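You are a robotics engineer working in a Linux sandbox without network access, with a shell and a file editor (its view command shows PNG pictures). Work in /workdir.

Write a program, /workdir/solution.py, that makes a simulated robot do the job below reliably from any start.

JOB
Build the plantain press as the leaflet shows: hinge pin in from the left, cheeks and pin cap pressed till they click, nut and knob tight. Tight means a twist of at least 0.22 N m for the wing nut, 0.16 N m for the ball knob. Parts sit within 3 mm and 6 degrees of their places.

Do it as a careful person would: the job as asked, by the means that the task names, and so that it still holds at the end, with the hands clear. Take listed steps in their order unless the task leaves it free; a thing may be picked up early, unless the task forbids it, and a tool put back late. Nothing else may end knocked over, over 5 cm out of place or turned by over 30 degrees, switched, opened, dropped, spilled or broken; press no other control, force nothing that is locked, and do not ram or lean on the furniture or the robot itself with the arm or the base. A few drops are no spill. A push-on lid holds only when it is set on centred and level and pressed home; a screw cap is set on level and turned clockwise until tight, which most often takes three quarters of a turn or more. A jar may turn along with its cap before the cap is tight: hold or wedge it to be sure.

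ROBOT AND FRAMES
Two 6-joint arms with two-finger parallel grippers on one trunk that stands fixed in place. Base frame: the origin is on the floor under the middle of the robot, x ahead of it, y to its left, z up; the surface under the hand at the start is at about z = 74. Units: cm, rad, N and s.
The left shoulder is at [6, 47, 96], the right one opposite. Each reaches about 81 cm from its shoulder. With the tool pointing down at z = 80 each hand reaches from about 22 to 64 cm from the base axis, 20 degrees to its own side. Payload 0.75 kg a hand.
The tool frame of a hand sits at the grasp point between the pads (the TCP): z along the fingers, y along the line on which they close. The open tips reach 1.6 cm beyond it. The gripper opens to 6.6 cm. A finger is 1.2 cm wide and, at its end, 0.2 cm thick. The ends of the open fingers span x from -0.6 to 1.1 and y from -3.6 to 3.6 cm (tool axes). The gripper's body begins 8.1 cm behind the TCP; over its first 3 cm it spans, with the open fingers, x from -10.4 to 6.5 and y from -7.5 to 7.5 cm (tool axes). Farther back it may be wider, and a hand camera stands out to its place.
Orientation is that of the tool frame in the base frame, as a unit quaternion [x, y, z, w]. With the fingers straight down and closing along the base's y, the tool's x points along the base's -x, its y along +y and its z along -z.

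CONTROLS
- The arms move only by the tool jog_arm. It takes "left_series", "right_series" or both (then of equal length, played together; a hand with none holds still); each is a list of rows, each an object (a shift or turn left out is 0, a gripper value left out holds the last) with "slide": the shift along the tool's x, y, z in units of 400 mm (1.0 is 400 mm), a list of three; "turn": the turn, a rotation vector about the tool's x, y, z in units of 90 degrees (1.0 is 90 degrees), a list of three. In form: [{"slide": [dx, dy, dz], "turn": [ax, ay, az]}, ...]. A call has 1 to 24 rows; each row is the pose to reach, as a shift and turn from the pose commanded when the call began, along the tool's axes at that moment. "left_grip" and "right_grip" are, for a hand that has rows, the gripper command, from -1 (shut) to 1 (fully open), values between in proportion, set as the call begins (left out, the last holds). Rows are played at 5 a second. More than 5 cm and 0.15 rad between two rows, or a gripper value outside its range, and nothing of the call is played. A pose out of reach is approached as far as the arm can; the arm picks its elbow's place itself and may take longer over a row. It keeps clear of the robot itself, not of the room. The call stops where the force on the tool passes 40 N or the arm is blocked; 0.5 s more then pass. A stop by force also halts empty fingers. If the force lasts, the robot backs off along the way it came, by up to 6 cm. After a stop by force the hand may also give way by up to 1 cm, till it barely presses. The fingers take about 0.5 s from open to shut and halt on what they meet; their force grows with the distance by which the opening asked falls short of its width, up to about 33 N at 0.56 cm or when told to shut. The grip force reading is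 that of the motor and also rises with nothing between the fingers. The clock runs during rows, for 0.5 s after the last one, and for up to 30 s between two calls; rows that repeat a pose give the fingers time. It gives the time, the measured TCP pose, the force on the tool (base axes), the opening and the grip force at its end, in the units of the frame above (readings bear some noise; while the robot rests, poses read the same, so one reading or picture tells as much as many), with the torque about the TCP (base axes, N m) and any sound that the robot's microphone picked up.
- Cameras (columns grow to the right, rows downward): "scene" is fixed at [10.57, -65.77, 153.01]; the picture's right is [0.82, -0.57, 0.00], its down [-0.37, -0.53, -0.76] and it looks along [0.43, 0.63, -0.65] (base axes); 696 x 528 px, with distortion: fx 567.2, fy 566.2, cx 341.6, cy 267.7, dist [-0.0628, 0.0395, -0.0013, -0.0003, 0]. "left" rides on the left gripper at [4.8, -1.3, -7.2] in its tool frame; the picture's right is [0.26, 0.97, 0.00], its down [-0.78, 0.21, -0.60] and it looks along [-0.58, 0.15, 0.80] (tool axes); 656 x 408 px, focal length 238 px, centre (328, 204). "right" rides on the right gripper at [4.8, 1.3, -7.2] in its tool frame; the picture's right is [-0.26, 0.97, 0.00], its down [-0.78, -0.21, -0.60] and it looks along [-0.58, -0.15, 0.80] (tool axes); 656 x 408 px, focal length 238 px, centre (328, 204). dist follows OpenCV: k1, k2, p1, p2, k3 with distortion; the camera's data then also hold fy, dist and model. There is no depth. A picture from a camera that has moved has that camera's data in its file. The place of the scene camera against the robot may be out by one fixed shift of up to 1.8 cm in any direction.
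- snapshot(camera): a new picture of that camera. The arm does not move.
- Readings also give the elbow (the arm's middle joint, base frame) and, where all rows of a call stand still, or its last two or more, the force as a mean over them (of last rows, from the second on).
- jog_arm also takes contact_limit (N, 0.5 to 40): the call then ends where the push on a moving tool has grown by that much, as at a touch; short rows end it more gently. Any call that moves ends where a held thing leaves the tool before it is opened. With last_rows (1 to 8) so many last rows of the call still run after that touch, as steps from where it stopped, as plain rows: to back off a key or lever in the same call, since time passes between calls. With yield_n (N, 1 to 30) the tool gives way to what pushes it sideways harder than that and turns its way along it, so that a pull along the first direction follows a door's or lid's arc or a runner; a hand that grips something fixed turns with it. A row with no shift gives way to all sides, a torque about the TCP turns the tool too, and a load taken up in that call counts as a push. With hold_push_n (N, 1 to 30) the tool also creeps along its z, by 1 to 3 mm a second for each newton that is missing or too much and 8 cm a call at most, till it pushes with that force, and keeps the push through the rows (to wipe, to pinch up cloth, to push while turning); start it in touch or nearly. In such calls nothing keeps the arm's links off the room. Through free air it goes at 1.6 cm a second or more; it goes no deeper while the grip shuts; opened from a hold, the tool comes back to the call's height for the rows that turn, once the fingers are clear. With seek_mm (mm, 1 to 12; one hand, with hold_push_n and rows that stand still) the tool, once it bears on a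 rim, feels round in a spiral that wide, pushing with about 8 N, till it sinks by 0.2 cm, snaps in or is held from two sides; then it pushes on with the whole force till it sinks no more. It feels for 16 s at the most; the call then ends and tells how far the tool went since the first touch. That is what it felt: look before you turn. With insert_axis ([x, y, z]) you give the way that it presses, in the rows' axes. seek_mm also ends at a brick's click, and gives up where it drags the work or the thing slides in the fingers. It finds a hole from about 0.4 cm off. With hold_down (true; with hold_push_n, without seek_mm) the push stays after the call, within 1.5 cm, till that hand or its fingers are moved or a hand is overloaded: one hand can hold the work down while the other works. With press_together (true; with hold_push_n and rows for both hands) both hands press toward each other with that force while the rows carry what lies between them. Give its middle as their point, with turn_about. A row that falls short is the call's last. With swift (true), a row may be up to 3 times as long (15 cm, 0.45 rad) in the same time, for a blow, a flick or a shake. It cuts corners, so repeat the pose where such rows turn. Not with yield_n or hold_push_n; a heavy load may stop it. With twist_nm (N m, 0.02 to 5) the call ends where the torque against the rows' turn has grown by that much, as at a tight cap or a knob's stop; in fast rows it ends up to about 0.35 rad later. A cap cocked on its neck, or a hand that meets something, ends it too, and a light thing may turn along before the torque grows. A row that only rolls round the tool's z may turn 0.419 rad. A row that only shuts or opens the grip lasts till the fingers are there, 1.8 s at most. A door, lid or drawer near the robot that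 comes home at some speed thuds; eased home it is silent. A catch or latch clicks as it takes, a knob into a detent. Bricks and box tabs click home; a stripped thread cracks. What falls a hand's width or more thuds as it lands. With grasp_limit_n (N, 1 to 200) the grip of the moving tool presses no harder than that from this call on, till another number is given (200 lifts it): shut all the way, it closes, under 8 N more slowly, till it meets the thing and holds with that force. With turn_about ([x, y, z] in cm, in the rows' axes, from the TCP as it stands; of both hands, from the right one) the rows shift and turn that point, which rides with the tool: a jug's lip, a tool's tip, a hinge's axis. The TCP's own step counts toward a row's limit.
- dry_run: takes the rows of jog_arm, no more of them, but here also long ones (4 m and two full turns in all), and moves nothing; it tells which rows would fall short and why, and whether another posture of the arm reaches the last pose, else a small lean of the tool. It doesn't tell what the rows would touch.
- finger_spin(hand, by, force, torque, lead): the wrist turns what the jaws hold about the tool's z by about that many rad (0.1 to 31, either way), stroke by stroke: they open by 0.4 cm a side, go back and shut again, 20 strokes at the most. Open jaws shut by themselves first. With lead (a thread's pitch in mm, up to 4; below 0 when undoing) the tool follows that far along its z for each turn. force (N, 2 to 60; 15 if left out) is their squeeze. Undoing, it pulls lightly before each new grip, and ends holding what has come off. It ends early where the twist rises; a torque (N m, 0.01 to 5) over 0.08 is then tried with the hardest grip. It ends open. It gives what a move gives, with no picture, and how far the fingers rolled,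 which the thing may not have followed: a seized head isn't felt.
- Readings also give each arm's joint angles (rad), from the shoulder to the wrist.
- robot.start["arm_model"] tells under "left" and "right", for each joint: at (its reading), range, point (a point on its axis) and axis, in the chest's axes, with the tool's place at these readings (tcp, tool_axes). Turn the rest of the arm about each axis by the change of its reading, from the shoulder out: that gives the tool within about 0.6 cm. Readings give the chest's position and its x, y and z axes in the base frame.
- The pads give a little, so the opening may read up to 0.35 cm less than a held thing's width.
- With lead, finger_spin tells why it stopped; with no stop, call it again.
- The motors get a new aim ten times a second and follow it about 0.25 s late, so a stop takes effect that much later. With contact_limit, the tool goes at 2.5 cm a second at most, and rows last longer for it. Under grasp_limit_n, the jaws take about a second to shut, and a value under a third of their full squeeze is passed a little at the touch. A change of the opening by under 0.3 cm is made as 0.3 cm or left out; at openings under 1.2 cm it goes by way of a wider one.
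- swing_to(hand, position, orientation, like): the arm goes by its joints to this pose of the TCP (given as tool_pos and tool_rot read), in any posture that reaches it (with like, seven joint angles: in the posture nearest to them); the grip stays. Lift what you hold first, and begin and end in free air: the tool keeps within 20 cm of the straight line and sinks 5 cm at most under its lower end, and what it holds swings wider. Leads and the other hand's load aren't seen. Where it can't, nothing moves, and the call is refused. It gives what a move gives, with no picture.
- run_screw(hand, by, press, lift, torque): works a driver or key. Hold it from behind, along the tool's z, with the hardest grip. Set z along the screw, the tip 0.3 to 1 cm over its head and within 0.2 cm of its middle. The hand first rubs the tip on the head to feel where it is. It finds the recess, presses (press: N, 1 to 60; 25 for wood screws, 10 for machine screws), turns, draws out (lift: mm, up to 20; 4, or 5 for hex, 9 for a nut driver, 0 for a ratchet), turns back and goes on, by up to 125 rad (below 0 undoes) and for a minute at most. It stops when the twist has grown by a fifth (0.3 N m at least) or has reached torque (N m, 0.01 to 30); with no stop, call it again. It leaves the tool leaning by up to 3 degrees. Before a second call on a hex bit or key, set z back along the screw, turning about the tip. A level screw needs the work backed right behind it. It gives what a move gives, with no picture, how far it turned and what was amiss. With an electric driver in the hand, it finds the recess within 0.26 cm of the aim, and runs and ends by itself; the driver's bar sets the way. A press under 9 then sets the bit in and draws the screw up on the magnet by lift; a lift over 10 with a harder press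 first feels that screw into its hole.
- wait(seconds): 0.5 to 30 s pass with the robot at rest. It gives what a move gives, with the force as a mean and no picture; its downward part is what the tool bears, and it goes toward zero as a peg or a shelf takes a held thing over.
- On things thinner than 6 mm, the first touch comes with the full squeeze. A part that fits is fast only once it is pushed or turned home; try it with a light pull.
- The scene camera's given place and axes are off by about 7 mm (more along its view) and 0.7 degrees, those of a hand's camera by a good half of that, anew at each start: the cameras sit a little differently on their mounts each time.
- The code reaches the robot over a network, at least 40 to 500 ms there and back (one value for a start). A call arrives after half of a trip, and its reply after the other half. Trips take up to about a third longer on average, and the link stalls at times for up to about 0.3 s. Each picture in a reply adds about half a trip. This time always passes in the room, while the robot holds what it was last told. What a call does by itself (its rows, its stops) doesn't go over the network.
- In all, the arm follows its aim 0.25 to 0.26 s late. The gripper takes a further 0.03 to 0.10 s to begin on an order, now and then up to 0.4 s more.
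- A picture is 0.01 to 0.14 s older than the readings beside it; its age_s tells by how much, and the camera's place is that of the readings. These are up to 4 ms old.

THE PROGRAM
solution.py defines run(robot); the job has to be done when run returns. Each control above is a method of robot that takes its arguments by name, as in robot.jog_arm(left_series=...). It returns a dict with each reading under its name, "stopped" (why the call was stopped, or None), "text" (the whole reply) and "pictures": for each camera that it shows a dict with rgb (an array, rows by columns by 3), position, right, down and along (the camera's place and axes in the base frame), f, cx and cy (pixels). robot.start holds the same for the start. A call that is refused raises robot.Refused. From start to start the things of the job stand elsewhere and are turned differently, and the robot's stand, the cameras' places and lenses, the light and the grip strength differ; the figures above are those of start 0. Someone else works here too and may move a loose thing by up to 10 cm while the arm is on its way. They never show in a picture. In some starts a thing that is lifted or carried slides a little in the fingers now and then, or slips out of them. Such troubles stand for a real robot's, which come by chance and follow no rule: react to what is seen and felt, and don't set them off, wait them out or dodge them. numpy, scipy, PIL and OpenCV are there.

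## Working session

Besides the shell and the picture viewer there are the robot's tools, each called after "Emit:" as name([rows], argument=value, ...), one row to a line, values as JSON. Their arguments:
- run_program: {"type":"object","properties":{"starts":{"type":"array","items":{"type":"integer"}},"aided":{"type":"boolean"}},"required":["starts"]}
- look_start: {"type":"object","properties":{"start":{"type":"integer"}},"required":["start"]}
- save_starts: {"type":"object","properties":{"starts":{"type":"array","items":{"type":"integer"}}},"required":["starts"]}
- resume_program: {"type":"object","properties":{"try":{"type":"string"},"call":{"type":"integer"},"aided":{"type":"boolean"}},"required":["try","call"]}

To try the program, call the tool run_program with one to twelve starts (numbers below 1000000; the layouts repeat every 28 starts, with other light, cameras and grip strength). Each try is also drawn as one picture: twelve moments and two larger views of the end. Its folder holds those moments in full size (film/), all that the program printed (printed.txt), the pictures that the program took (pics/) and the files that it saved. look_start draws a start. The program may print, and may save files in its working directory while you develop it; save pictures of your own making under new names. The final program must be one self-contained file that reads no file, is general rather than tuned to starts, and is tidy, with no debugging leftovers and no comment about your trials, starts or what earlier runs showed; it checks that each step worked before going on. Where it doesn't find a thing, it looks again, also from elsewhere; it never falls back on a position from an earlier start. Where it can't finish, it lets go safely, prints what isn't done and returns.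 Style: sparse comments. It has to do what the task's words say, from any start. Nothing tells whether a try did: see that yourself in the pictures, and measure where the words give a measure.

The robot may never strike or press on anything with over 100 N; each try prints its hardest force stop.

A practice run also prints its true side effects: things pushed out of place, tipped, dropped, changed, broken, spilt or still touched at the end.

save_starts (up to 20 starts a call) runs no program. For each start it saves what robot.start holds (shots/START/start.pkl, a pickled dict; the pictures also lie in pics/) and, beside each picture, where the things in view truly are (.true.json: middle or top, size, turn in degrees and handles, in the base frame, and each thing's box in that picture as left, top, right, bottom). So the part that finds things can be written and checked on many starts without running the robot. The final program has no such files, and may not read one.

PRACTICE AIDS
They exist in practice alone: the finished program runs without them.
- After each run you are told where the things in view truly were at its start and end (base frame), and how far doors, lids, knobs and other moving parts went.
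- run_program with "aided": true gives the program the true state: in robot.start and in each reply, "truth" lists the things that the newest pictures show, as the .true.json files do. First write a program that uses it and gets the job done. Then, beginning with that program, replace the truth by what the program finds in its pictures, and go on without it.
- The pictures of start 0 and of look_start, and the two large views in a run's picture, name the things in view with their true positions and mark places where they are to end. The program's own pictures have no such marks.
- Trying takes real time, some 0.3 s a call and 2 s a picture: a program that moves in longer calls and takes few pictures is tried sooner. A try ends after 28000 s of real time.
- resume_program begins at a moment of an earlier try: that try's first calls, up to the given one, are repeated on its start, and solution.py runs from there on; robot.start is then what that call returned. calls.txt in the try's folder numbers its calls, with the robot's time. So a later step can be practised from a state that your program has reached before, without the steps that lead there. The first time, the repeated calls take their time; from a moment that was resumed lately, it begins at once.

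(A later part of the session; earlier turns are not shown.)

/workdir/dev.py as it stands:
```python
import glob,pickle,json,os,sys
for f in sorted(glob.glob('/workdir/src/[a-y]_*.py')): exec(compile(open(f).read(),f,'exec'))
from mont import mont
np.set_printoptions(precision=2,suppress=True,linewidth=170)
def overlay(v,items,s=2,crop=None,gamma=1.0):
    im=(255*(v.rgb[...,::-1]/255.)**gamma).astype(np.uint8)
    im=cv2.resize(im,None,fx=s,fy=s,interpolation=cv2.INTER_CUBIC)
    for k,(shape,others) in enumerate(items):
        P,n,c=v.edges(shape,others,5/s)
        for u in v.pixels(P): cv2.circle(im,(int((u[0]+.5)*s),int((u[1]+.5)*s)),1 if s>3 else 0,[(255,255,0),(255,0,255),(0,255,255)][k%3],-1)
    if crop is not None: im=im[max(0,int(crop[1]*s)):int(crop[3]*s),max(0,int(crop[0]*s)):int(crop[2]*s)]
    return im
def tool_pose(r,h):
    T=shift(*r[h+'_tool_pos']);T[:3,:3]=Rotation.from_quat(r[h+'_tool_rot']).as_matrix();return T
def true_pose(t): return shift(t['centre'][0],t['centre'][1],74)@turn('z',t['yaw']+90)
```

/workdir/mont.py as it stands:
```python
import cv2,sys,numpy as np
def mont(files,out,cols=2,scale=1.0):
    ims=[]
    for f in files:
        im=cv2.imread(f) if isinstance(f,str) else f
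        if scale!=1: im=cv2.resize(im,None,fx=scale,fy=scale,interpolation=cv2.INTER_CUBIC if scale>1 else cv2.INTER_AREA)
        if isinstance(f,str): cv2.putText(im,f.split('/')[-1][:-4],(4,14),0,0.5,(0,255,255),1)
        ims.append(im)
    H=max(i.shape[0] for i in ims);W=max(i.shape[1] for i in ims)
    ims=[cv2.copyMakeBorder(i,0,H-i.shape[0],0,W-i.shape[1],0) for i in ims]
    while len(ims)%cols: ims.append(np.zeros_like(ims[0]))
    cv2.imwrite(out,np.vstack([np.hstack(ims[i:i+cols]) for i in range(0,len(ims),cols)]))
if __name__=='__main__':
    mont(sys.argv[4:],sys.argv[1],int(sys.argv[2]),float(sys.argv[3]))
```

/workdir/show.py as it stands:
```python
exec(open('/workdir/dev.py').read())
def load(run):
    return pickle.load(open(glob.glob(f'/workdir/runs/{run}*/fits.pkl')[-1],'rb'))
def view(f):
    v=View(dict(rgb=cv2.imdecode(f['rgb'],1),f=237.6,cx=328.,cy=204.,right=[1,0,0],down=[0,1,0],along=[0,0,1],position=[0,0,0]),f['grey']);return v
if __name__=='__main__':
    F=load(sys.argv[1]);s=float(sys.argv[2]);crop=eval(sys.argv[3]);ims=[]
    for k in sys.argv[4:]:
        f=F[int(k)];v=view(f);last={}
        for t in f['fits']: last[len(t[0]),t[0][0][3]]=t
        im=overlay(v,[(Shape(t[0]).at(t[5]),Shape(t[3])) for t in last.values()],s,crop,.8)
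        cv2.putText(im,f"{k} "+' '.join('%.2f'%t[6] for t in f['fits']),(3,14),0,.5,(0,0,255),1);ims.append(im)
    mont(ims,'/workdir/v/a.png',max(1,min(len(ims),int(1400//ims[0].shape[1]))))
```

Emit:
run_program(starts=[44,45,46,47,48,49,50,51,52,53,54,55])

```text
start 44: the program ran to its end; ended at 1061 s after 607 calls; force stops 0; side effects: none; picture: runs/062_start44/film.png
truly, at the start (base frame, cm): press base middle [51.6, 9.9, 75.2], turned -87.0 degrees; lever stop middle [43.9, 39.1, 77.7], turned -74.0 degrees; cup mould middle [62.1, 31.9, 76.6], turned -74.0 degrees; punch middle [48.2, 27.8, 78.8], turned -74.0 degrees; press lever middle [47.5, -21.7, 78.1], turned -109.0 degrees; hinge pin middle [51.9, 38.2, 76.8], turned 16.0 degrees; thick washer middle [42.9, -11.2, 76.3], turned -109.0 degrees; hinge cheek middle [58.1, 45.8, 79.4], turned -74.0 degrees; hinge cheek middle [59.7, 40.0, 79.4], turned -74.0 degrees; pin cap middle [45.0, -5.0, 76.2], turned -18.0 degrees; wing nut middle [52.1, -9.0, 76.3], turned -109.0 degrees; ball knob middle [58.7, -12.8, 77.7], turned -109.0 degrees; lever board middle [50.2, -14.7, 75.4], turned -109.0 degrees; press board middle [53.2, 35.5, 75.4], turned -74.0 degrees
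truly, at the end (base frame, cm): press base middle [36.0, 9.6, 75.2], turned -88.0 degrees; lever stop middle [30.5, 9.4, 77.5], turned -128.0 degrees; cup mould middle [37.0, 9.7, 77.1], turned -88.0 degrees; punch middle [37.1, 9.7, 80.5], turned 176.0 degrees; press lever middle [35.0, 9.6, 81.8], turned -88.0 degrees; hinge pin middle [44.5, 10.0, 80.9], turned -178.0 degrees; thick washer middle [37.1, 9.7, 82.3], turned -111.0 degrees; hinge cheek middle [44.4, 12.5, 79.0], turned -88.0 degrees; hinge cheek middle [44.6, 7.3, 79.0], turned -88.0 degrees; pin cap middle [44.7, 5.6, 80.9], turned 2.0 degrees; wing nut middle [37.1, 9.7, 83.6], turned 157.0 degrees; ball knob middle [25.3, 9.3, 84.6], turned -87.0 degrees; press board middle [53.0, 35.6, 75.4], turned -74.0 degrees; lever board middle [50.0, -14.8, 75.4], turned -109.0 degrees

start 45: the program ran to its end; ended at 1247 s after 688 calls; force stops 0; side effects: none; picture: runs/062_start45/film.png
truly, at the start (base frame, cm): press base middle [54.0, 11.7, 75.2], turned -92.0 degrees; cup mould middle [68.5, 32.6, 76.6], turned -74.0 degrees; punch middle [54.6, 28.7, 78.8], turned -74.0 degrees; press lever middle [49.8, -22.9, 78.1], turned -104.0 degrees; hinge pin middle [58.3, 39.0, 76.8], turned 16.0 degrees; thick washer middle [44.4, -12.7, 76.3], turned -104.0 degrees; hinge cheek middle [64.6, 46.6, 79.4], turned -74.0 degrees; hinge cheek middle [66.2, 40.8, 79.4], turned -74.0 degrees; pin cap middle [46.0, -6.4, 76.2], turned -14.0 degrees; wing nut middle [53.4, -9.9, 76.3], turned -104.0 degrees; ball knob middle [60.3, -13.2, 77.7], turned -104.0 degrees; lever board middle [51.9, -15.7, 75.4], turned -104.0 degrees
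truly, at the end (base frame, cm): press base middle [36.0, 8.3, 75.2], turned -92.0 degrees; lever stop middle [30.5, 8.5, 77.5], turned -133.0 degrees; cup mould middle [37.0, 8.3, 77.1], turned -133.0 degrees; punch middle [37.1, 8.3, 80.5], turned 172.0 degrees; press lever middle [34.9, 8.4, 81.8], turned -92.0 degrees; hinge pin middle [44.5, 8.0, 80.9], turned 178.0 degrees; thick washer middle [37.1, 8.3, 82.3], turned -96.0 degrees; hinge cheek middle [44.6, 10.6, 79.0], turned -92.0 degrees; hinge cheek middle [44.4, 5.4, 79.0], turned -93.0 degrees; pin cap middle [44.3, 3.6, 80.9], turned -2.0 degrees; wing nut middle [37.1, 8.3, 83.6], turned 171.0 degrees; ball knob middle [25.3, 8.7, 84.6], turned -44.0 degrees; press board middle [59.6, 36.3, 75.4], turned -74.0 degrees; lever board middle [51.9, -15.8, 75.4], turned -104.0 degrees

start 46: the program ran to its end; ended at 1108 s after 631 calls; force stops 0; side effects: none; picture: runs/062_start46/film.png
truly, at the start (base frame, cm): press base middle [51.3, 9.4, 75.2], turned -102.0 degrees; lever stop middle [40.6, 40.7, 77.7], turned -91.0 degrees; cup mould middle [55.8, 28.4, 76.6], turned -91.0 degrees; punch middle [41.3, 28.7, 78.8], turned -91.0 degrees; press lever middle [48.6, -21.6, 78.1], turned -92.0 degrees; hinge pin middle [47.9, 37.5, 76.8], turned -1.0 degrees; thick washer middle [41.2, -12.9, 76.3], turned -92.0 degrees; hinge cheek middle [56.1, 42.9, 79.4], turned -91.0 degrees; hinge cheek middle [56.0, 36.9, 79.4], turned -91.0 degrees; pin cap middle [41.4, -6.4, 76.2], turned -1.0 degrees; wing nut middle [49.3, -8.1, 76.3], turned -92.0 degrees; ball knob middle [56.8, -9.8, 77.7], turned -92.0 degrees; press board middle [48.4, 34.6, 75.4], turned -91.0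 degrees; lever board middle [49.2, -14.1, 75.4], turned -92.0 degrees
truly, at the end (base frame, cm): press base middle [37.2, 10.0, 75.2], turned -101.0 degrees; lever stop middle [31.9, 11.1, 77.5], turned -141.0 degrees; cup mould middle [38.2, 9.9, 77.1], turned -102.0 degrees; punch middle [38.3, 9.8, 80.5], turned -107.0 degrees; press lever middle [36.2, 10.2, 81.8], turned -101.0 degrees; hinge pin middle [45.6, 8.4, 80.9], turned -11.0 degrees; thick washer middle [38.3, 9.8, 82.3], turned -42.0 degrees; hinge cheek middle [46.1, 10.9, 79.0], turned -101.0 degrees; hinge cheek middle [45.1, 5.8, 79.0], turned -101.0 degrees; pin cap middle [44.8, 4.1, 80.9], turned -11.0 degrees; wing nut middle [38.3, 9.8, 83.6], turned 165.0 degrees; ball knob middle [26.7, 12.0, 84.6], turned -60.0 degrees; press board middle [48.3, 34.6, 75.4], turned -91.0 degrees; lever board middle [49.0, -14.2, 75.4], turned -91.0 degrees

start 47: the program ran to its end; ended at 1528 s after 754 calls; force stops 0; side effects: none; picture: runs/062_start47/film.png
truly, at the start (base frame, cm): press base middle [52.3, 8.9, 75.2], turned -88.0 degrees; lever stop middle [42.9, 42.3, 77.7], turned -110.0 degrees; cup mould middle [53.3, 25.7, 76.6], turned -110.0 degrees; punch middle [39.7, 30.7, 78.8], turned -110.0 degrees; press lever middle [47.0, -21.7, 78.1], turned -82.0 degrees; hinge pin middle [48.8, 36.8, 76.8], turned -20.0 degrees; thick washer middle [38.3, -14.3, 76.3], turned -82.0 degrees; hinge cheek middle [58.3, 39.3, 79.4], turned -110.0 degrees; hinge cheek middle [56.2, 33.7, 79.4], turned -110.0 degrees; pin cap middle [37.4, -7.9, 76.2], turned 8.0 degrees; wing nut middle [45.5, -8.3, 76.3], turned -82.0 degrees; ball knob middle [53.1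, -8.8, 77.7], turned -82.0 degrees; press board middle [48.3, 33.9, 75.4], turned -110.0 degrees; lever board middle [46.3, -14.2, 75.4], turned -82.0 degrees
truly, at the end (base frame, cm): press base middle [35.2, 5.6, 75.2], turned -90.0 degrees; cup mould middle [36.2, 5.6, 77.1], turned -109.0 degrees; punch middle [36.3, 5.6, 80.6], turned 174.0 degrees; press lever middle [34.2, 5.6, 81.8], turned -90.0 degrees; hinge pin middle [43.7, 5.5, 80.9], turned 180.0 degrees; thick washer middle [36.3, 5.5, 82.3], turned -72.0 degrees; hinge cheek middle [43.7, 8.1, 79.0], turned -91.0 degrees; hinge cheek middle [43.7, 2.9, 79.0], turned 89.0 degrees; pin cap middle [43.7, 1.1, 80.9], turned 0.0 degrees; wing nut middle [36.3, 5.6, 83.6], turned 179.0 degrees; ball knob middle [24.5, 5.6, 84.6], turned -50.0 degrees; press board middle [48.2, 34.0, 75.4], turned -110.0 degrees; lever board middle [46.2, -14.4, 75.4], turned -82.0 degrees
Trouble: the right cheek is not where it was

start 48: the program ran to its end; ended at 1012 s after 570 calls; force stops 1, the hardest at 43 N; side effects: none; picture: runs/062_start48/film.png
truly, at the start (base frame, cm): press base middle [53.0, 8.6, 75.2], turned -83.0 degrees; lever stop middle [44.2, 38.6, 77.7], turned -69.0 degrees; cup mould middle [63.0, 33.1, 76.6], turned -69.0 degrees; punch middle [49.5, 27.8, 78.8], turned -69.0 degrees; press lever middle [50.8, -23.2, 78.1], turned -82.0 degrees; hinge pin middle [52.3, 38.4, 76.8], turned 21.0 degrees; thick washer middle [42.0, -15.9, 76.3], turned -82.0 degrees; hinge cheek middle [57.7, 46.6, 79.4], turned -69.0 degrees; hinge cheek middle [59.9, 41.0, 79.4], turned -69.0 degrees; pin cap middle [41.0, -9.4, 76.2], turned 9.0 degrees; wing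 nut middle [49.2, -9.8, 76.3], turned -82.0 degrees; ball knob middle [56.8, -10.2, 77.7], turned -82.0 degrees; lever board middle [50.1, -15.7, 75.4], turned -82.0 degrees; press board middle [53.9, 35.9, 75.4], turned -69.0 degrees; press leaflet middle [82.2, -14.1, 87.3], turned -89.0 degrees
truly, at the end (base frame, cm): press base middle [36.0, 8.0, 75.2], turned -74.0 degrees; cup mould middle [37.0, 8.2, 77.1], turned -73.0 degrees; punch middle [37.1, 8.0, 80.5], turned -72.0 degrees; press lever middle [35.1, 7.3, 81.8], turned -71.0 degrees; hinge pin middle [44.0, 11.0, 81.0], turned 17.0 degrees; thick washer middle [42.0, -15.9, 76.3], turned -82.0 degrees; hinge cheek middle [43.4, 12.9, 79.0], turned -74.0 degrees; hinge cheek middle [44.9, 7.9, 79.0], turned -74.0 degrees; pin cap middle [41.0, -9.4, 76.2], turned 9.0 degrees; wing nut middle [49.2, -9.8, 76.3], turned -82.0 degrees; ball knob middle [56.8, -10.2, 77.7], turned -82.0 degrees; lever board middle [50.1, -15.7, 75.4], turned -82.0 degrees; press leaflet middle [82.2, -14.1, 87.3], turned -89.0 degrees; press board middle [53.7, 35.9, 75.4], turned -68.0 degrees
Trouble: the right cheek is not in its place
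Trouble: the pin is not in its place
[367 596s v109]  ROBOT jog_arm ['stopped in row 7 (left hand): the force on the tool passed its limit at 43 N (the readings are from after the stop)']
Trouble: the left hand has met something
Trouble: the left hand has met something
Trouble: the pin has left the fingers
Trouble: the pin lies out of reach
Trouble: the pin lies out of reach
[570 1012s v150] GAVE UP pin

start 49: the program ran to its end; ended at 1408 s after 663 calls; force stops 0; side effects: none; picture: runs/062_start49/film.png
truly, at the start (base frame, cm): press base middle [61.2, 11.7, 75.2], turned -87.0 degrees; lever stop middle [45.6, 42.5, 77.7], turned -89.0 degrees; cup mould middle [61.3, 30.9, 76.6], turned -89.0 degrees; punch middle [46.9, 30.5, 78.8], turned -89.0 degrees; press lever middle [50.0, -18.3, 78.1], turned -81.0 degrees; hinge pin middle [53.1, 39.6, 76.8], turned 1.0 degrees; thick washer middle [41.2, -11.1, 76.3], turned -81.0 degrees; hinge cheek middle [61.0, 45.4, 79.4], turned -89.0 degrees; hinge cheek middle [61.1, 39.4, 79.4], turned -89.0 degrees; pin cap middle [40.2, -4.6, 76.2], turned 9.0 degrees; wing nut middle [48.3, -4.9, 76.3], turned -81.0 degrees; ball knob middle [56.0, -5.3, 77.7], turned -81.0 degrees; press board middle [53.7, 36.7, 75.4], turned -89.0 degrees; lever board middle [49.3, -10.8, 75.4], turned -81.0 degrees
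truly, at the end (base frame, cm): press base middle [36.3, 7.7, 75.2], turned -90.0 degrees; lever stop middle [30.8, 7.6, 77.5], turned -138.0 degrees; cup mould middle [37.3, 7.7, 77.1], turned -112.0 degrees; punch middle [37.4, 7.7, 80.6], turned 174.0 degrees; press lever middle [35.3, 7.7, 81.8], turned -90.0 degrees; hinge pin middle [44.8, 7.7, 80.9], turned -180.0 degrees; thick washer middle [37.3, 7.7, 82.3], turned -72.0 degrees; hinge cheek middle [44.8, 10.3, 79.0], turned -90.0 degrees; hinge cheek middle [44.8, 5.1, 79.0], turned -90.0 degrees; pin cap middle [44.8, 3.3, 80.9], turned 0.0 degrees; wing nut middle [37.4, 7.7, 83.6], turned 150.0 degrees; ball knob middle [25.6, 7.7, 84.6], turned -69.0 degrees; press board middle [53.4, 36.8, 75.4], turned -88.0 degrees; lever board middle [49.2, -11.0, 75.4], turned -81.0 degrees
Trouble: the pin has left the fingers

start 50: the program ran to its end; ended at 1055 s after 609 calls; force stops 0; side effects: none; picture: runs/062_start50/film.png
truly, at the start (base frame, cm): press base middle [58.8, 9.0, 75.2], turned -87.0 degrees; lever stop middle [45.2, 39.4, 77.7], turned -83.0 degrees; cup mould middle [62.1, 29.4, 76.6], turned -83.0 degrees; punch middle [47.7, 27.6, 78.8], turned -83.0 degrees; press lever middle [51.6, -22.2, 78.1], turned -95.0 degrees; hinge pin middle [53.0, 37.2, 76.8], turned 7.0 degrees; thick washer middle [44.7, -13.1, 76.3], turned -95.0 degrees; hinge cheek middle [60.3, 43.8, 79.4], turned -83.0 degrees; hinge cheek middle [61.0, 37.8, 79.4], turned -83.0 degrees; pin cap middle [45.2, -6.7, 76.2], turned -4.0 degrees; wing nut middle [53.1, -8.8, 76.3], turned -95.0 degrees; ball knob middle [60.4, -10.9, 77.7], turned -95.0 degrees; press board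 middle [53.9, 34.4, 75.4], turned -83.0 degrees; lever board middle [52.6, -14.8, 75.4], turned -95.0 degrees
truly, at the end (base frame, cm): press base middle [36.1, 6.2, 75.2], turned -88.0 degrees; lever stop middle [30.6, 6.0, 77.5], turned -128.0 degrees; cup mould middle [37.1, 6.4, 77.1], turned -108.0 degrees; punch middle [37.2, 6.3, 80.6], turned 176.0 degrees; press lever middle [35.0, 6.2, 81.8], turned -88.0 degrees; hinge pin middle [44.6, 6.5, 80.9], turned -178.0 degrees; thick washer middle [37.2, 6.3, 82.3], turned -68.0 degrees; hinge cheek middle [44.5, 9.1, 79.0], turned -88.0 degrees; hinge cheek middle [44.7, 3.9, 79.0], turned -88.0 degrees; pin cap middle [44.7, 2.1, 81.0], turned 2.0 degrees; wing nut middle [37.2, 6.3, 83.6], turned 154.0 degrees; ball knob middle [25.4, 5.8, 84.6], turned -61.0 degrees; press board middle [53.8, 34.4, 75.4], turned -83.0 degrees; lever board middle [52.4, -14.9, 75.4], turned -95.0 degrees

start 51: the program ran to its end; ended at 1054 s after 632 calls; force stops 0; side effects: none; picture: runs/062_start51/film.png
truly, at the start (base frame, cm): press base middle [58.7, 9.8, 75.2], turned -80.0 degrees; lever stop middle [40.9, 38.1, 77.7], turned -83.0 degrees; cup mould middle [57.7, 28.1, 76.6], turned -83.0 degrees; punch middle [43.3, 26.3, 78.8], turned -83.0 degrees; press lever middle [56.4, -21.6, 78.1], turned -93.0 degrees; hinge pin middle [48.6, 36.0, 76.8], turned 7.0 degrees; thick washer middle [49.2, -12.7, 76.3], turned -93.0 degrees; hinge cheek middle [55.9, 42.5, 79.4], turned -83.0 degrees; hinge cheek middle [56.7, 36.5, 79.4], turned -83.0 degrees; pin cap middle [49.6, -6.2, 76.2], turned -3.0 degrees; wing nut middle [57.5, -8.1, 76.3], turned -93.0 degrees;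 ball knob middle [64.9, -10.0, 77.7], turned -93.0 degrees; press board middle [49.5, 33.2, 75.4], turned -83.0 degrees; lever board middle [57.2, -14.1, 75.4], turned -93.0 degrees
truly, at the end (base frame, cm): press base middle [37.0, 6.7, 75.2], turned -83.0 degrees; lever stop middle [31.6, 6.1, 77.5], turned -124.0 degrees; cup mould middle [38.0, 6.9, 77.1], turned -85.0 degrees; punch middle [38.1, 6.8, 80.6], turned -179.0 degrees; press lever middle [36.0, 6.5, 81.8], turned -83.0 degrees; hinge pin middle [45.5, 7.7, 80.9], turned -173.0 degrees; thick washer middle [38.1, 6.8, 82.3], turned -64.0 degrees; hinge cheek middle [45.1, 10.3, 79.0], turned -84.0 degrees; hinge cheek middle [45.8, 5.1, 79.0], turned -83.0 degrees; pin cap middle [46.0, 3.4, 80.9], turned 7.0 degrees; wing nut middle [38.1, 6.8, 83.6], turned 165.0 degrees; ball knob middle [26.4, 5.3, 84.6], turned -42.0 degrees; press board middle [49.5, 33.2, 75.4], turned -83.0 degrees; lever board middle [56.8, -14.2, 75.4], turned -93.0 degrees

start 52: the program ran to its end; ended at 1159 s after 597 calls; force stops 0; side effects: none; picture: runs/062_start52/film.png
truly, at the start (base frame, cm): press base middle [58.6, 8.8, 75.2], turned -99.0 degrees; lever stop middle [49.0, 39.7, 77.7], turned -73.0 degrees; cup mould middle [67.3, 32.6, 76.6], turned -73.0 degrees; punch middle [53.4, 28.5, 78.8], turned -73.0 degrees; press lever middle [52.9, -20.8, 78.1], turned -90.0 degrees; hinge pin middle [57.1, 38.8, 76.8], turned 17.0 degrees; thick washer middle [45.2, -12.3, 76.3], turned -90.0 degrees; hinge cheek middle [63.2, 46.5, 79.4], turned -73.0 degrees; hinge cheek middle [64.9, 40.8, 79.4], turned -73.0 degrees; pin cap middle [45.2, -5.8, 76.2], turned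 0.0 degrees; wing nut middle [53.3, -7.3, 76.3], turned -90.0 degrees; ball knob middle [60.8, -8.8, 77.7], turned -90.0 degrees; lever board middle [53.2, -13.3, 75.4], turned -90.0 degrees
truly, at the end (base frame, cm): press base middle [36.3, 8.4, 75.2], turned -99.0 degrees; cup mould middle [37.3, 8.4, 77.1], turned -125.0 degrees; punch middle [37.4, 8.3, 80.6], turned -105.0 degrees; press lever middle [35.3, 8.7, 81.8], turned -99.0 degrees; hinge pin middle [44.7, 7.1, 80.9], turned -9.0 degrees; thick washer middle [37.4, 8.3, 82.3], turned -81.0 degrees; hinge cheek middle [45.1, 9.6, 79.0], turned -99.0 degrees; hinge cheek middle [44.3, 4.5, 79.0], turned -99.0 degrees; pin cap middle [44.0, 2.8, 80.9], turned -9.0 degrees; wing nut middle [37.4, 8.3, 83.6], turned 176.0 degrees; ball knob middle [25.7, 10.2, 84.6], turned -57.0 degrees; press board middle [58.2, 36.2, 75.4], turned -73.0 degrees; lever board middle [53.1, -13.4, 75.4], turned -90.0 degrees

start 53: the program ran to its end; ended at 1255 s after 603 calls; force stops 0; side effects: none; picture: runs/062_start53/film.png
truly, at the start (base frame, cm): press base middle [58.1, 10.6, 75.2], turned -93.0 degrees; lever stop middle [39.4, 40.2, 77.7], turned -95.0 degrees; cup mould middle [53.8, 26.9, 76.6], turned -95.0 degrees; punch middle [39.3, 28.1, 78.8], turned -95.0 degrees; press lever middle [45.3, -22.7, 78.1], turned -105.0 degrees; hinge pin middle [46.5, 36.4, 76.8], turned -5.0 degrees; thick washer middle [40.1, -12.5, 76.3], turned -105.0 degrees; hinge cheek middle [55.0, 41.3, 79.4], turned -95.0 degrees; hinge cheek middle [54.5, 35.3, 79.4], turned -95.0 degrees; pin cap middle [41.8, -6.3, 76.2], turned -15.0 degrees; wing nut middle [49.1, -9.8, 76.3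], turned -105.0 degrees; ball knob middle [56.0, -13.2, 77.7], turned -105.0 degrees; lever board middle [47.6, -15.6, 75.4], turned -105.0 degrees; press board middle [46.8, 33.5, 75.4], turned -95.0 degrees
truly, at the end (base frame, cm): press base middle [36.6, 8.6, 75.2], turned -92.0 degrees; lever stop middle [31.2, 8.8, 77.5], turned -153.0 degrees; cup mould middle [37.7, 8.6, 77.1], turned -93.0 degrees; punch middle [37.8, 8.6, 80.6], turned 172.0 degrees; press lever middle [35.6, 8.7, 81.8], turned -92.0 degrees; hinge pin middle [45.2, 8.3, 80.9], turned 178.0 degrees; thick washer middle [37.7, 8.6, 82.3], turned -116.0 degrees; hinge cheek middle [45.2, 10.9, 79.0], turned -93.0 degrees; hinge cheek middle [45.0, 5.7, 79.0], turned -92.0 degrees; pin cap middle [45.0, 3.9, 80.9], turned -2.0 degrees; wing nut middle [37.8, 8.6, 83.6], turned 175.0 degrees; ball knob middle [26.0, 9.1, 84.6], turned -51.0 degrees; press board middle [46.8, 33.5, 75.4], turned -95.0 degrees; lever board middle [47.5, -15.6, 75.4], turned -105.0 degrees

start 54: the program ran to its end; ended at 1226 s after 615 calls; force stops 0; side effects: none; picture: runs/062_start54/film.png
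truly, at the start (base frame, cm): press base middle [58.6, 12.1, 75.2], turned -90.0 degrees; lever stop middle [39.4, 40.7, 77.7], turned -86.0 degrees; cup mould middle [55.6, 29.8, 76.6], turned -86.0 degrees; punch middle [41.2, 28.8, 78.8], turned -86.0 degrees; press lever middle [48.6, -20.6, 78.1], turned -66.0 degrees; hinge pin middle [47.0, 38.1, 76.8], turned 4.0 degrees; thick washer middle [38.2, -15.9, 76.3], turned -66.0 degrees; hinge cheek middle [54.6, 44.3, 79.4], turned -86.0 degrees; hinge cheek middle [55.1, 38.3, 79.4], turned -86.0 degrees; pin cap middle [35.5, -10.0, 76.2], turned 24.0 degrees; wing nut middle [43.5, -8.1, 76.3], turned -66.0 degrees; ball knob middle [51.0, -6.5, 77.7], turned -66.0 degrees; press board middle [47.7, 35.3, 75.4], turned -86.0 degrees; lever board middle [45.9, -13.6, 75.4], turned -66.0 degrees
truly, at the end (base frame, cm): press base middle [36.8, 8.5, 75.2], turned -90.0 degrees; lever stop middle [31.3, 8.5, 77.5], turned -130.0 degrees; cup mould middle [37.8, 8.6, 77.1], turned -91.0 degrees; punch middle [37.9, 8.6, 80.5], turned 174.0 degrees; press lever middle [35.8, 8.6, 81.8], turned -90.0 degrees; hinge pin middle [45.3, 8.6, 80.9], turned -180.0 degrees; thick washer middle [37.9, 8.5, 82.3], turned -72.0 degrees; hinge cheek middle [45.3, 11.1, 79.0], turned -90.0 degrees; hinge cheek middle [45.3, 5.9, 79.0], turned -90.0 degrees; pin cap middle [45.3, 4.2, 80.9], turned 0.0 degrees; wing nut middle [37.9, 8.6, 83.6], turned 175.0 degrees; ball knob middle [26.1, 8.5, 84.6], turned -47.0 degrees; press board middle [47.7, 35.3, 75.4], turned -86.0 degrees; lever board middle [45.9, -13.6, 75.4], turned -67.0 degrees

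start 55: the program ran to its end; ended at 1024 s after 630 calls; force stops 0; side effects: none; picture: runs/062_start55/film.png
truly, at the start (base frame, cm): press base middle [57.2, 8.3, 75.2], turned -88.0 degrees; lever stop middle [38.5, 40.4, 77.7], turned -102.0 degrees; cup mould middle [51.3, 25.6, 76.6], turned -102.0 degrees; punch middle [37.1, 28.5, 78.8], turned -102.0 degrees; press lever middle [51.0, -23.7, 78.1], turned -104.0 degrees; hinge pin middle [45.2, 35.9, 76.8], turned -12.0 degrees; thick washer middle [45.5, -13.6, 76.3], turned -104.0 degrees; hinge cheek middle [54.2, 39.8, 79.4], turned -102.0 degrees; hinge cheek middle [53.0, 33.9, 79.4], turned -102.0 degrees; pin cap middle [47.0, -7.3, 76.2], turned -13.0 degrees; wing nut middle [54.5, -10.6, 76.3], turned -104.0 degrees; ball knob middle [61.4, -13.9, 77.7], turned -104.0 degrees; press board middle [45.1, 32.9, 75.4], turned -102.0 degrees; lever board middle [53.1, -16.5, 75.4], turned -104.0 degrees
truly, at the end (base frame, cm): press base middle [36.4, 6.5, 75.2], turned -90.0 degrees; cup mould middle [37.4, 6.5, 77.1], turned -90.0 degrees; punch middle [37.5, 6.5, 80.6], turned 174.0 degrees; press lever middle [35.3, 6.5, 81.8], turned -90.0 degrees; hinge pin middle [44.9, 6.5, 80.9], turned 180.0 degrees; thick washer middle [37.5, 6.6, 82.3], turned -92.0 degrees; hinge cheek middle [44.9, 9.0, 79.0], turned -90.0 degrees; hinge cheek middle [44.9, 3.8, 79.0], turned -90.0 degrees; pin cap middle [44.9, 2.1, 80.9], turned 0.0 degrees; wing nut middle [37.5, 6.5, 83.6], turned 156.0 degrees; ball knob middle [25.7, 6.6, 84.6], turned -48.0 degrees; press board middle [45.1, 32.9, 75.4], turned -102.0 degrees; lever board middle [53.0, -16.6, 75.4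], turned -104.0 degrees
```

```bash
cd /workdir; grep -v ' look \| spot \| search \|calibrate' runs/062_start48/notes.txt | cut -c1-200 | awk 'NR<45 || /pin/ {f=f||/grip pin/} NR<45 || f' | head -170
```

```text
[16 19s v4] lever board [ 50.99 -16.41   4.17]
[19 26s v5] press board [53.04 35.82 22.5 ]
[21 27s v6] base [52.88  8.61  8.09]
[21 27s v6] checkpoint finding the things
[21 27s v6] DONE finding the things
[30 40s v10] drag [52.58  8.79  7.17] [-5. -2.  0.] [-0.07  0.09  1.6 ]
[32 46s v11] drag [48.77  8.07  6.9 ] [-5. -2.  0.] [-0.85 -0.58  1.14]
[34 51s v12] drag [44.78  7.1   6.44] [-5. -1.  0.] [-0.99 -0.71  1.09]
[36 57s v13] drag [40.04  6.79  5.9 ] [-2.81 -0.84  0.  ] [-0.93 -0.66  1.19]
[38 62s v14] drag [37.02  6.16  5.36] [ 0.22 -0.09  0.  ] [-0.68 -0.6   1.1 ]
[40 66s v15] base [37.13  6.16  5.34]
[40 66s v15] checkpoint drawing the base near
[40 66s v15] DONE drawing the base near
[40 66s v15] grip right cheek 0.16 16 0.69
[44 74s v16] find right cheek 0.94 [ 0.    0.01 -0.    0.07 -0.01  0.26]
[46 77s v17] find right cheek 0.99 [-0.    0.02 -0.02 -0.08  0.24  0.  ]
[48 81s v17] at grip [ 0.03 -0.   -0.03 -0.19  0.36  0.25]
[49 83s v17] width 1.36
[51 86s v18] hold 0.95 1 1.39 [-0.02  0.    0.05  0.05 -0.38 -0.21]
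[51 86s v18] checkpoint got right cheek
[54 93s v19] hold 0.88 7 1.39 [-0.02  0.    0.03  0.02 -0.29 -0.23]
[56 96s v20] hold 0.95 1 1.39 [-0.02  0.    0.03 -0.02 -0.28 -0.28]
[58 98s v21] hold 0.89 7 1.39 [ 0.05 -0.01  0.01 -0.13 -2.73 -0.31]
[64 108s v21] over 1.5 [ 0.13 -0.13  1.49 -0.37  0.24  0.04]
[66 109s v22] hold 0.91 7 1.39 [ 0.02 -0.    0.07 -0.33 -7.67 -0.11]
[66 109s v22] probe [ 0.51  0.03  0.91  0.21 -4.58 -0.12] [-1.4  1.2 -1.4]
[68 112s v23] hold 0.97 1 1.39 [-0.05  0.01  0.04  0.09 -2.46  0.02]
[68 112s v23] down [-0.06  0.02  0.36 -0.43  4.65 -0.12] [-4.1  5.8 -1.3]
[71 116s v24] find right cheek 0.98 [-0.51 -0.04  0.34 -0.03  3.78  0.23]
[71 116s v24] TROUBLE the right cheek is not in its place
[71 116s v24] checkpoint trouble right cheek 0
[79 130s v25] base [37.29  6.    5.1 ]
[79 130s v25] grip right cheek 0.75 20 0.56
[82 136s v26] find right cheek 0.98 [-0.52 -0.04  0.34 -0.03  3.73  0.47]
[84 138s v27] find right cheek 0.95 [-0.52 -0.04  0.33 -0.02  3.5   0.54]
[89 147s v27] at grip [-0.04 -0.06 -0.01 -0.07 -0.13  0.24]
[90 148s v27] width 1.39
[92 152s v28] hold 0.95 1 1.39 [-0.19 -0.    0.3  -0.34 -4.1   0.04]
[92 152s v28] checkpoint got right cheek
[94 153s v29] hold 0.9 7 1.39 [-0.22  0.    0.35 -0.25 -4.19  0.07]
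[96 156s v30] hold 0.98 1 1.39 [-0.22  0.    0.35 -0.29 -4.19 -0.01]
[98 158s v31] hold 0.99 1 1.39 [-0.23  0.    0.35 -0.3  -4.18 -0.03]
[99 159s v31] over 1.5 [ 0.02 -0.04  1.73 -0.01  0.16  0.21]
[101 161s v32] hold 0.97 1 1.39 [-0.23  0.    0.35 -0.25 -4.21 -0.06]
[313 508s v93] grip pin 0.79 20 2.73
[317 518s v94] find pin 0.79 [-0.   -0.03  0.    0.09  0.    0.15]
[319 520s v95] find pin 0.88 [-0.01 -0.03 -0.01  0.12  0.    0.13]
[322 525s v95] at grip [-0.    0.03 -0.03 -0.03  0.13  0.53]
[323 527s v95] width 1.67
[325 530s v96] hold 0.84 7 1.67 [-0.01  0.02  0.05  0.01 -0.17  0.01]
[325 530s v96] checkpoint got pin
[327 536s v97] hold 0.97 1 1.67 [-0.    0.02  0.04 -0.01 -0.24 -0.05]
[329 538s v98] hold 0.98 1 1.67 [-0.    0.01  0.04 -0.03 -0.23 -0.08]
[331 540s v99] hold 0.88 7 1.67 [-0.01  0.02  0.04 -0.01 -0.23 -0.03]
[335 546s v99] over 7.9 [0.07 8.1  0.1  0.08 0.01 0.2 ]
[337 548s v100] hold 0.97 1 1.67 [-0.02  0.02  0.05 -0.02 -0.06 -0.06]
[337 548s v100] probe [-0.06  7.42 -0.    0.2   0.11  0.1 ] [-3.3  1.8 -1. ]
[339 550s v101] hold 0.99 1 1.67 [-0.01  0.02  0.05 -0.04  0.3  -0.15]
[341 554s v101] over 6.4 [ 0.01  6.71 -0.03  0.27  0.01  0.12]
[343 556s v102] hold 0.98 1 1.67 [-0.01  0.02  0.05 -0.04  0.6  -0.16]
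[343 556s v102] probe [ 0.09  6.1  -0.05  0.67  0.38 -0.17] [0.6 0.4 0.1]
[345 559s v103] hold 0.98 1 1.67 [-0.02  0.03  0.06 -0.04  0.66 -0.09]
[345 559s v103] over 2.7 [ 0.03  3.06 -0.02  0.48  0.22  0.21]
[347 562s v104] hold 0.92 1 1.67 [-0.02  0.03  0.07  0.01  0.83  0.01]
[347 562s v104] probe [ 0.06  2.3  -0.12  0.42  0.   -0.12] [-3.8  2.3 -0.2]
[349 565s v105] hold 0.85 4 1.67 [-0.23  0.08  0.67 -0.28 -1.23  0.1 ]
[349 565s v105] down [ 0.13 -0.24 -0.43 -2.04 -0.51 -0.42] [-0.6  1.  -1. ]
[352 569s v106] find pin 0.96 [-0.03 -0.09 -0.47 -2.23 19.48 -0.51]
[352 569s v106] TROUBLE the pin is not in its place
[352 569s v106] checkpoint trouble pin 0
[360 584s v107] base [37.18  5.98  5.22]
[360 584s v107] grip pin 6.93 20 2.73
[364 592s v108] find pin 0.94 [ 0.02 -0.07 -0.48 -2.11 19.49 -0.24]
[366 594s v109] find pin 0.83 [ 0.07 -0.08 -0.48 -2.29 19.48 -1.37]
[367 596s v109]  ROBOT jog_arm ['stopped in row 7 (left hand): the force on the tool passed its limit at 43 N (the readings are from after the stop)']
[368 597s v109] TROUBLE the left hand has met something
[368 597s v109] checkpoint trouble pin 1
[378 614s v110] base [37.14  5.97  5.45]
[378 614s v110] grip pin 7.33 20 2.73
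[382 623s v111] find pin 0.98 [-0.06 -0.04 -0.43 -2.13 19.49 -0.87]
[384 625s v112] find pin 0.81 [-0.03 -0.08 -0.42 -2.21 19.47 -1.5 ]
[386 629s v112] at grip [ 0.1   0.04  0.03  0.06  0.11 -0.07]
[387 631s v112] width 1.65
[389 634s v113] hold 0.73 7 1.72 [-0.18  0.04 -0.08  0.04 10.61  0.04]
[389 634s v113] checkpoint got pin
[390 637s v113]  ROBOT jog_arm ['stopped in row 6 (left hand): the arm was blocked']
[391 638s v113] TROUBLE the left hand has met something
[391 638s v113] checkpoint trouble pin 2
[395 642s v113]  ROBOT jog_arm ['stopped in row 5 (left hand): the held thing left the tool']
[396 643s v113] TROUBLE the pin has left the fingers
[396 643s v113] checkpoint trouble pin 3
[423 696s v118] study -0.03 [ 0.2 -1.  -0. ] -0.11 [-0.2  1.  -0. ] -0.17 [-0.1  0.  -1. ] -0.15 [0.  0.1 1. ] -0.11 [-0.2  0.7 -0.6] -0.22 [ 0.7 -0.7  0.2]
[423 696s v118] locate pin 2 0 [0. 0. 0. 0. 0. 0.]
[433 722s v120] study -0.19 [-0. -1.  0.] -0.14 [-0.2  1.  -0. ] -0.12 [ 0. -0. -1.] -0.22 [-0.1 -0.1  1. ] -0.24 [-0.3  0.2 -0.9] -0.16 [ 0.1 -0.3  1. ]
[433 722s v120] locate pin 2 0 [0. 0. 0. 0. 0. 0.]
[448 759s v123] study -0.32 [ 1.   0.2 -0.1] -0.19 [-0. -0. -1.] -0.30 [-0.1  0.2  1. ] -0.33 [-1.  -0.3  0.1] -0.19 [-0.4 -0.2 -0.9] -0.14 [0.8 0.1 0.6]
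[448 759s v123] locate pin 3 0 [0. 0. 0. 0. 0. 0.]
[461 788s v126] study 0.02 [-0.7 -0.7 -0.1] 0.08 [0.6 0.8 0.1] 0.15 [ 0.2 -1.  -0. ] 0.04 [1.  0.2 0. ] 0.13 [ 0.4  0.9 -0.1] 0.01 [-1.  -0.2  0. ]
[461 788s v126] locate pin 4 0.14 [  42.07    3.99   85.69   -4.5     2.09 -167.72]
[469 805s v128] study -0.04 [ 0.1 -1.   0. ] -0.10 [-0.3  0.9  0.1] -0.14 [ 0.1 -0.1 -1. ] -0.07 [ 0.2 -0.7  0.6] -0.10 [-0.1  0.5 -0.9] -0.07 [-0.3  0.8 -0.5]
[469 805s v128] locate pin 4 0.14 [  42.07    3.99   85.69   -4.5     2.09 -167.72]
[483 835s v131] study -0.14 [ 1.  -0.1  0. ] -0.10 [-0.2  0.1 -1. ] -0.17 [-0.9 -0.4 -0. ] -0.16 [-0.  0. -1.] -0.10 [ 0.8 -0.   0.6] -0.18 [-0.8  0.1 -0.5]
[483 835s v131] locate pin 5 0.14 [  42.07    3.99   85.69   -4.5     2.09 -167.72]
[491 847s v133] study -0.13 [1. 0. 0.] -0.18 [-0.9 -0.3 -0.1] -0.12 [-0.1  0.1 -1. ] -0.16 [ 0.   0.4 -0.9] -0.11 [ 0.7 -0.1  0.7] -0.10 [-0.8  0.  -0.6]
[491 847s v133] locate pin 5 0.14 [  42.07    3.99   85.69   -4.5     2.09 -167.72]
[501 872s v135] study -0.10 [ 1.  0. -0.] -0.18 [0.7 0.4 0.6] -0.20 [-0.9 -0.3  0.1] -0.09 [-0.7 -0.6 -0.4] -0.12 [-0.3 -0.6 -0.7] -0.16 [0.2 0.6 0.7]
[501 872s v135] locate pin 5 0.14 [  42.07    3.99   85.69   -4.5     2.09 -167.72]
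[514 899s v138] study 0.12 [ 0.3 -1.  -0. ] -0.22 [-0.4  0.9  0.1] -0.22 [-0.1 -1.  -0. ] -0.23 [-0.1  0.3 -0.9] -0.22 [0.2 1.  0. ] -0.22 [-0.7  0.7 -0. ]
[514 899s v138] locate pin 6 0.14 [  42.07    3.99   85.69   -4.5     2.09 -167.72]
[524 928s v140] study -0.09 [1.  0.1 0. ] -0.20 [-0.9 -0.4 -0.1] -0.12 [-0.7 -0.6 -0.3] -0.23 [0.8 0.5 0.2] -0.01 [-0.5 -0.7 -0.6] -0.27 [-0.1 -0.2 -1. ]
[524 928s v140] locate pin 6 0.14 [  42.07    3.99   85.69   -4.5     2.09 -167.72]
[536 948s v143] study -0.12 [-0.2 -1.  -0.1] -0.01 [ 0.3  1.  -0.1] 0.01 [ 0.5  0.8 -0.3] -0.09 [-0.6 -0.8  0. ] 0.04 [ 0.7  0.3 -0.6] -0.06 [-0.2 -0.8  0.6]
[536 948s v143] locate pin 7 0.14 [  42.07    3.99   85.69   -4.5     2.09 -167.72]
[545 967s v145] study 0.30 [-0.1  1.   0.1] 0.28 [ 0.1 -1.  -0.1] 0.34 [-0.4  0.8  0.4] 0.37 [ 0.4 -0.8 -0.4] -0.04 [ 0.5  0.8 -0.2] 0.03 [ 0.1 -0.8 -0.6]
[545 967s v145] locate pin 7 0.27 [71.36  4.67 75.51  4.75  0.3   6.65]
[545 967s v145] grip pin 163.62 40 2.6
[545 967s v145] TROUBLE the pin lies out of reach
[545 967s v145] checkpoint trouble pin 4
[562 1003s v148] study 0.11 [0.3 0.9 0.1] 0.12 [-0.5 -0.9  0. ] -0.13 [ 0.5 -0.9 -0. ] 0.10 [ 0.4 -0.5 -0.8] -0.07 [-0.3  0.9 -0. ] 0.18 [ 0.5 -0.2 -0.9]
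[562 1003s v148] locate pin 0 0.11 [ 75.25  -7.74  74.89  -2.08   2.48 152.57]
[570 1012s v150] study 0.41 [-0.  1.  0.] 0.37 [ 0.1 -1.  -0. ] 0.41 [-0.3  0.9  0.3] 0.40 [ 0.4 -0.8 -0.4] -0.07 [0.6 0.8 0. ] -0.13 [-0.4 -0.9 -0.1]
[570 1012s v150] locate pin 0 0.41 [73.51 -2.54 73.29  0.35 -7.17  2.47]
[570 1012s v150] grip pin 167.34 36 2.6
[570 1012s v150] TROUBLE the pin lies out of reach
[570 1012s v150] checkpoint trouble pin 5
[570 1012s v150] GAVE UP pin
```

```bash
cd /workdir && python3 show.py 062_start48 1 None 103 104 105 106 108 109 && cp v/a.png v/b.png && python3 show.py 062_start48 1 None 112 113 114 115 116 145
```

```text
(no output)
```

View /workdir/v/b.png

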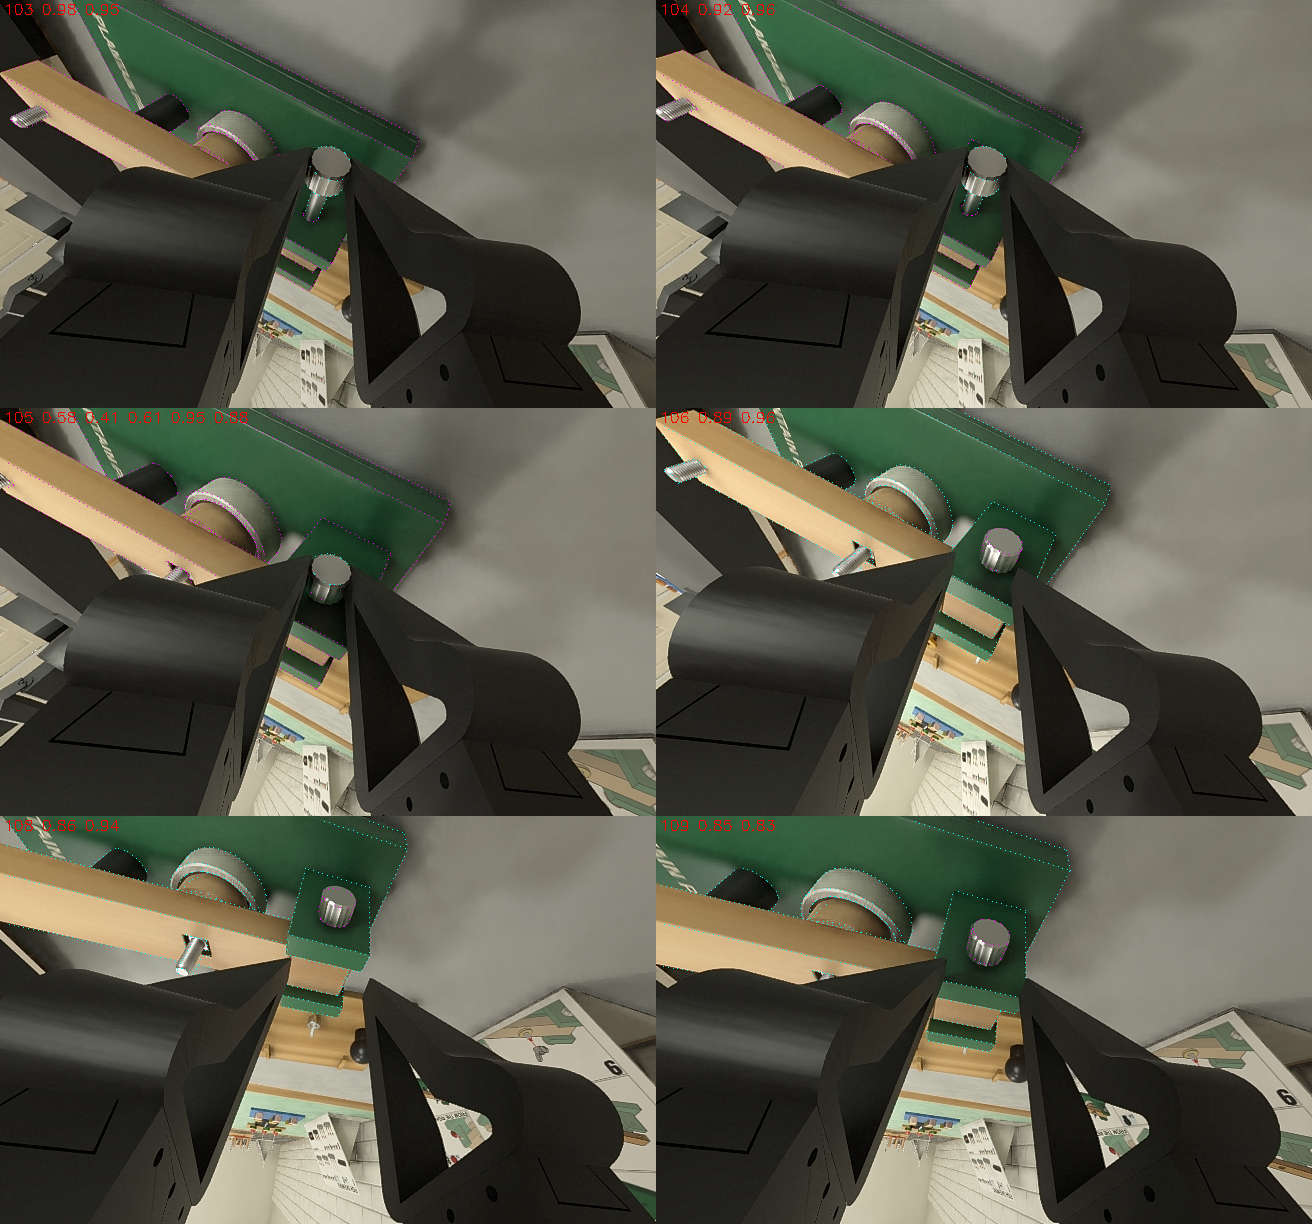

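View /workdir/v/a.png

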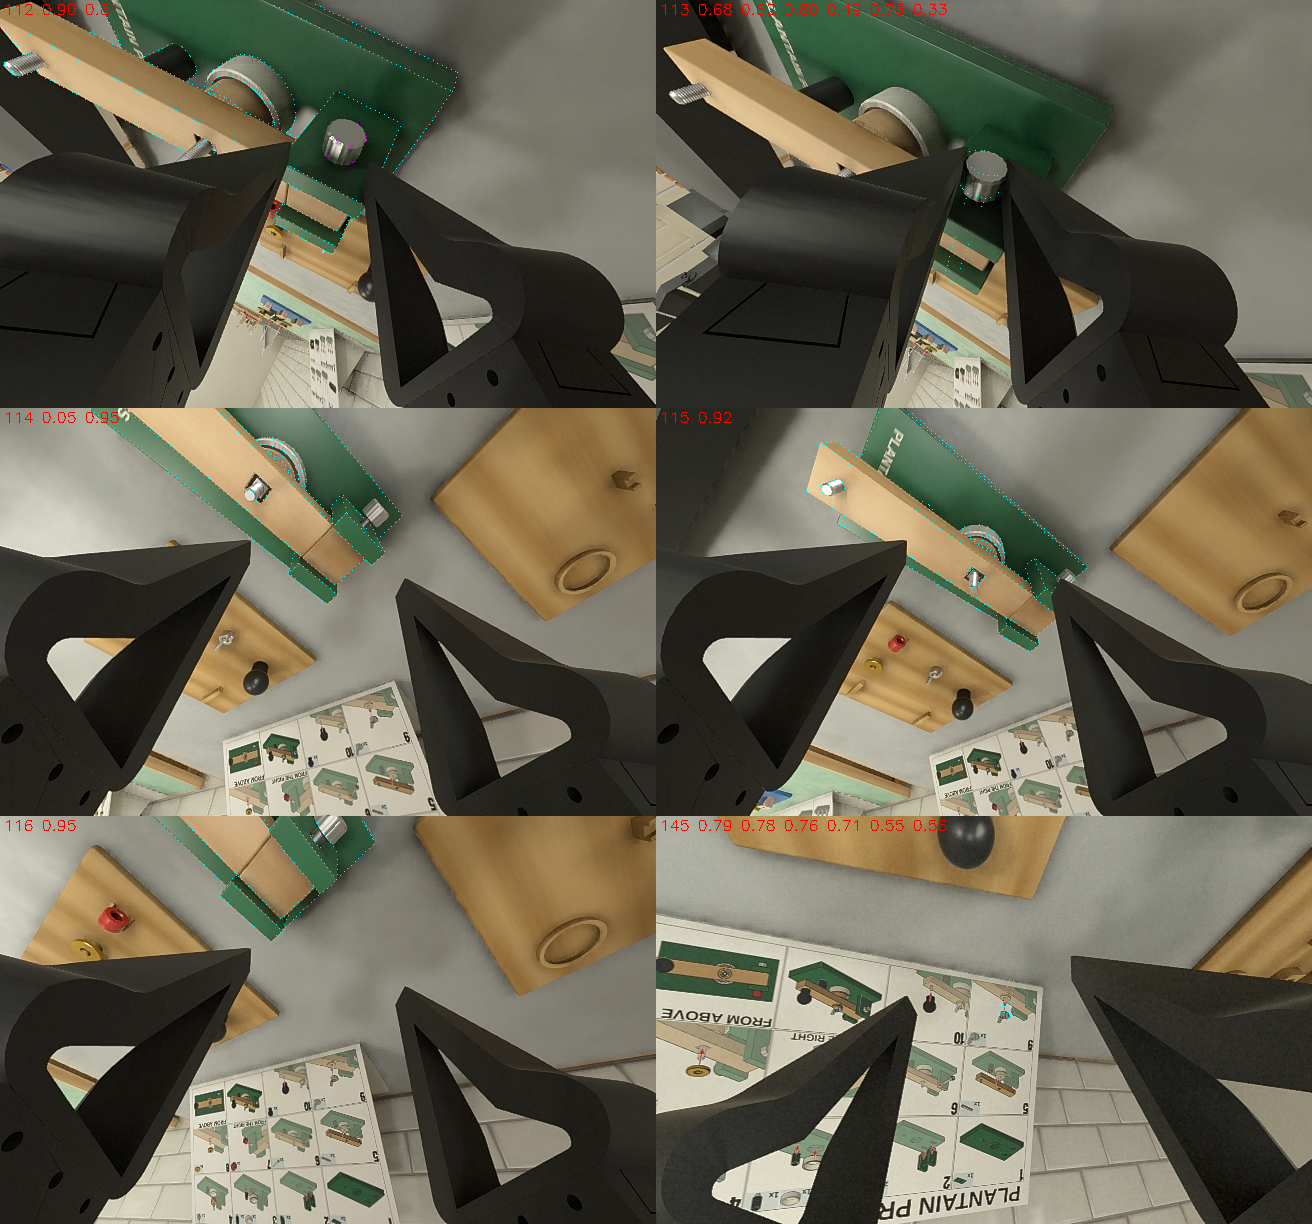

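```bash
cd /workdir && python3 show.py 062_start48 2 "(200,60,440,330)" 20 21 22 23 24 26 2>&1 | tail -3; grep -n "def overlay" -A16 dev.py
```

```text
5:def overlay(v,items,s=2,crop=None,gamma=1.0):
6-    im=(255*(v.rgb[...,::-1]/255.)**gamma).astype(np.uint8)
7-    im=cv2.resize(im,None,fx=s,fy=s,interpolation=cv2.INTER_CUBIC)
8-    for k,(shape,others) in enumerate(items):
9-        P,n,c=v.edges(shape,others,5/s)
10-        for u in v.pixels(P): cv2.circle(im,(int((u[0]+.5)*s),int((u[1]+.5)*s)),1 if s>3 else 0,[(255,255,0),(255,0,255),(0,255,255)][k%3],-1)
11-    if crop is not None: im=im[max(0,int(crop[1]*s)):int(crop[3]*s),max(0,int(crop[0]*s)):int(crop[2]*s)]
12-    return im
13-def tool_pose(r,h):
14-    T=shift(*r[h+'_tool_pos']);T[:3,:3]=Rotation.from_quat(r[h+'_tool_rot']).as_matrix();return T
15-def true_pose(t): return shift(t['centre'][0],t['centre'][1],74)@turn('z',t['yaw']+90)
```

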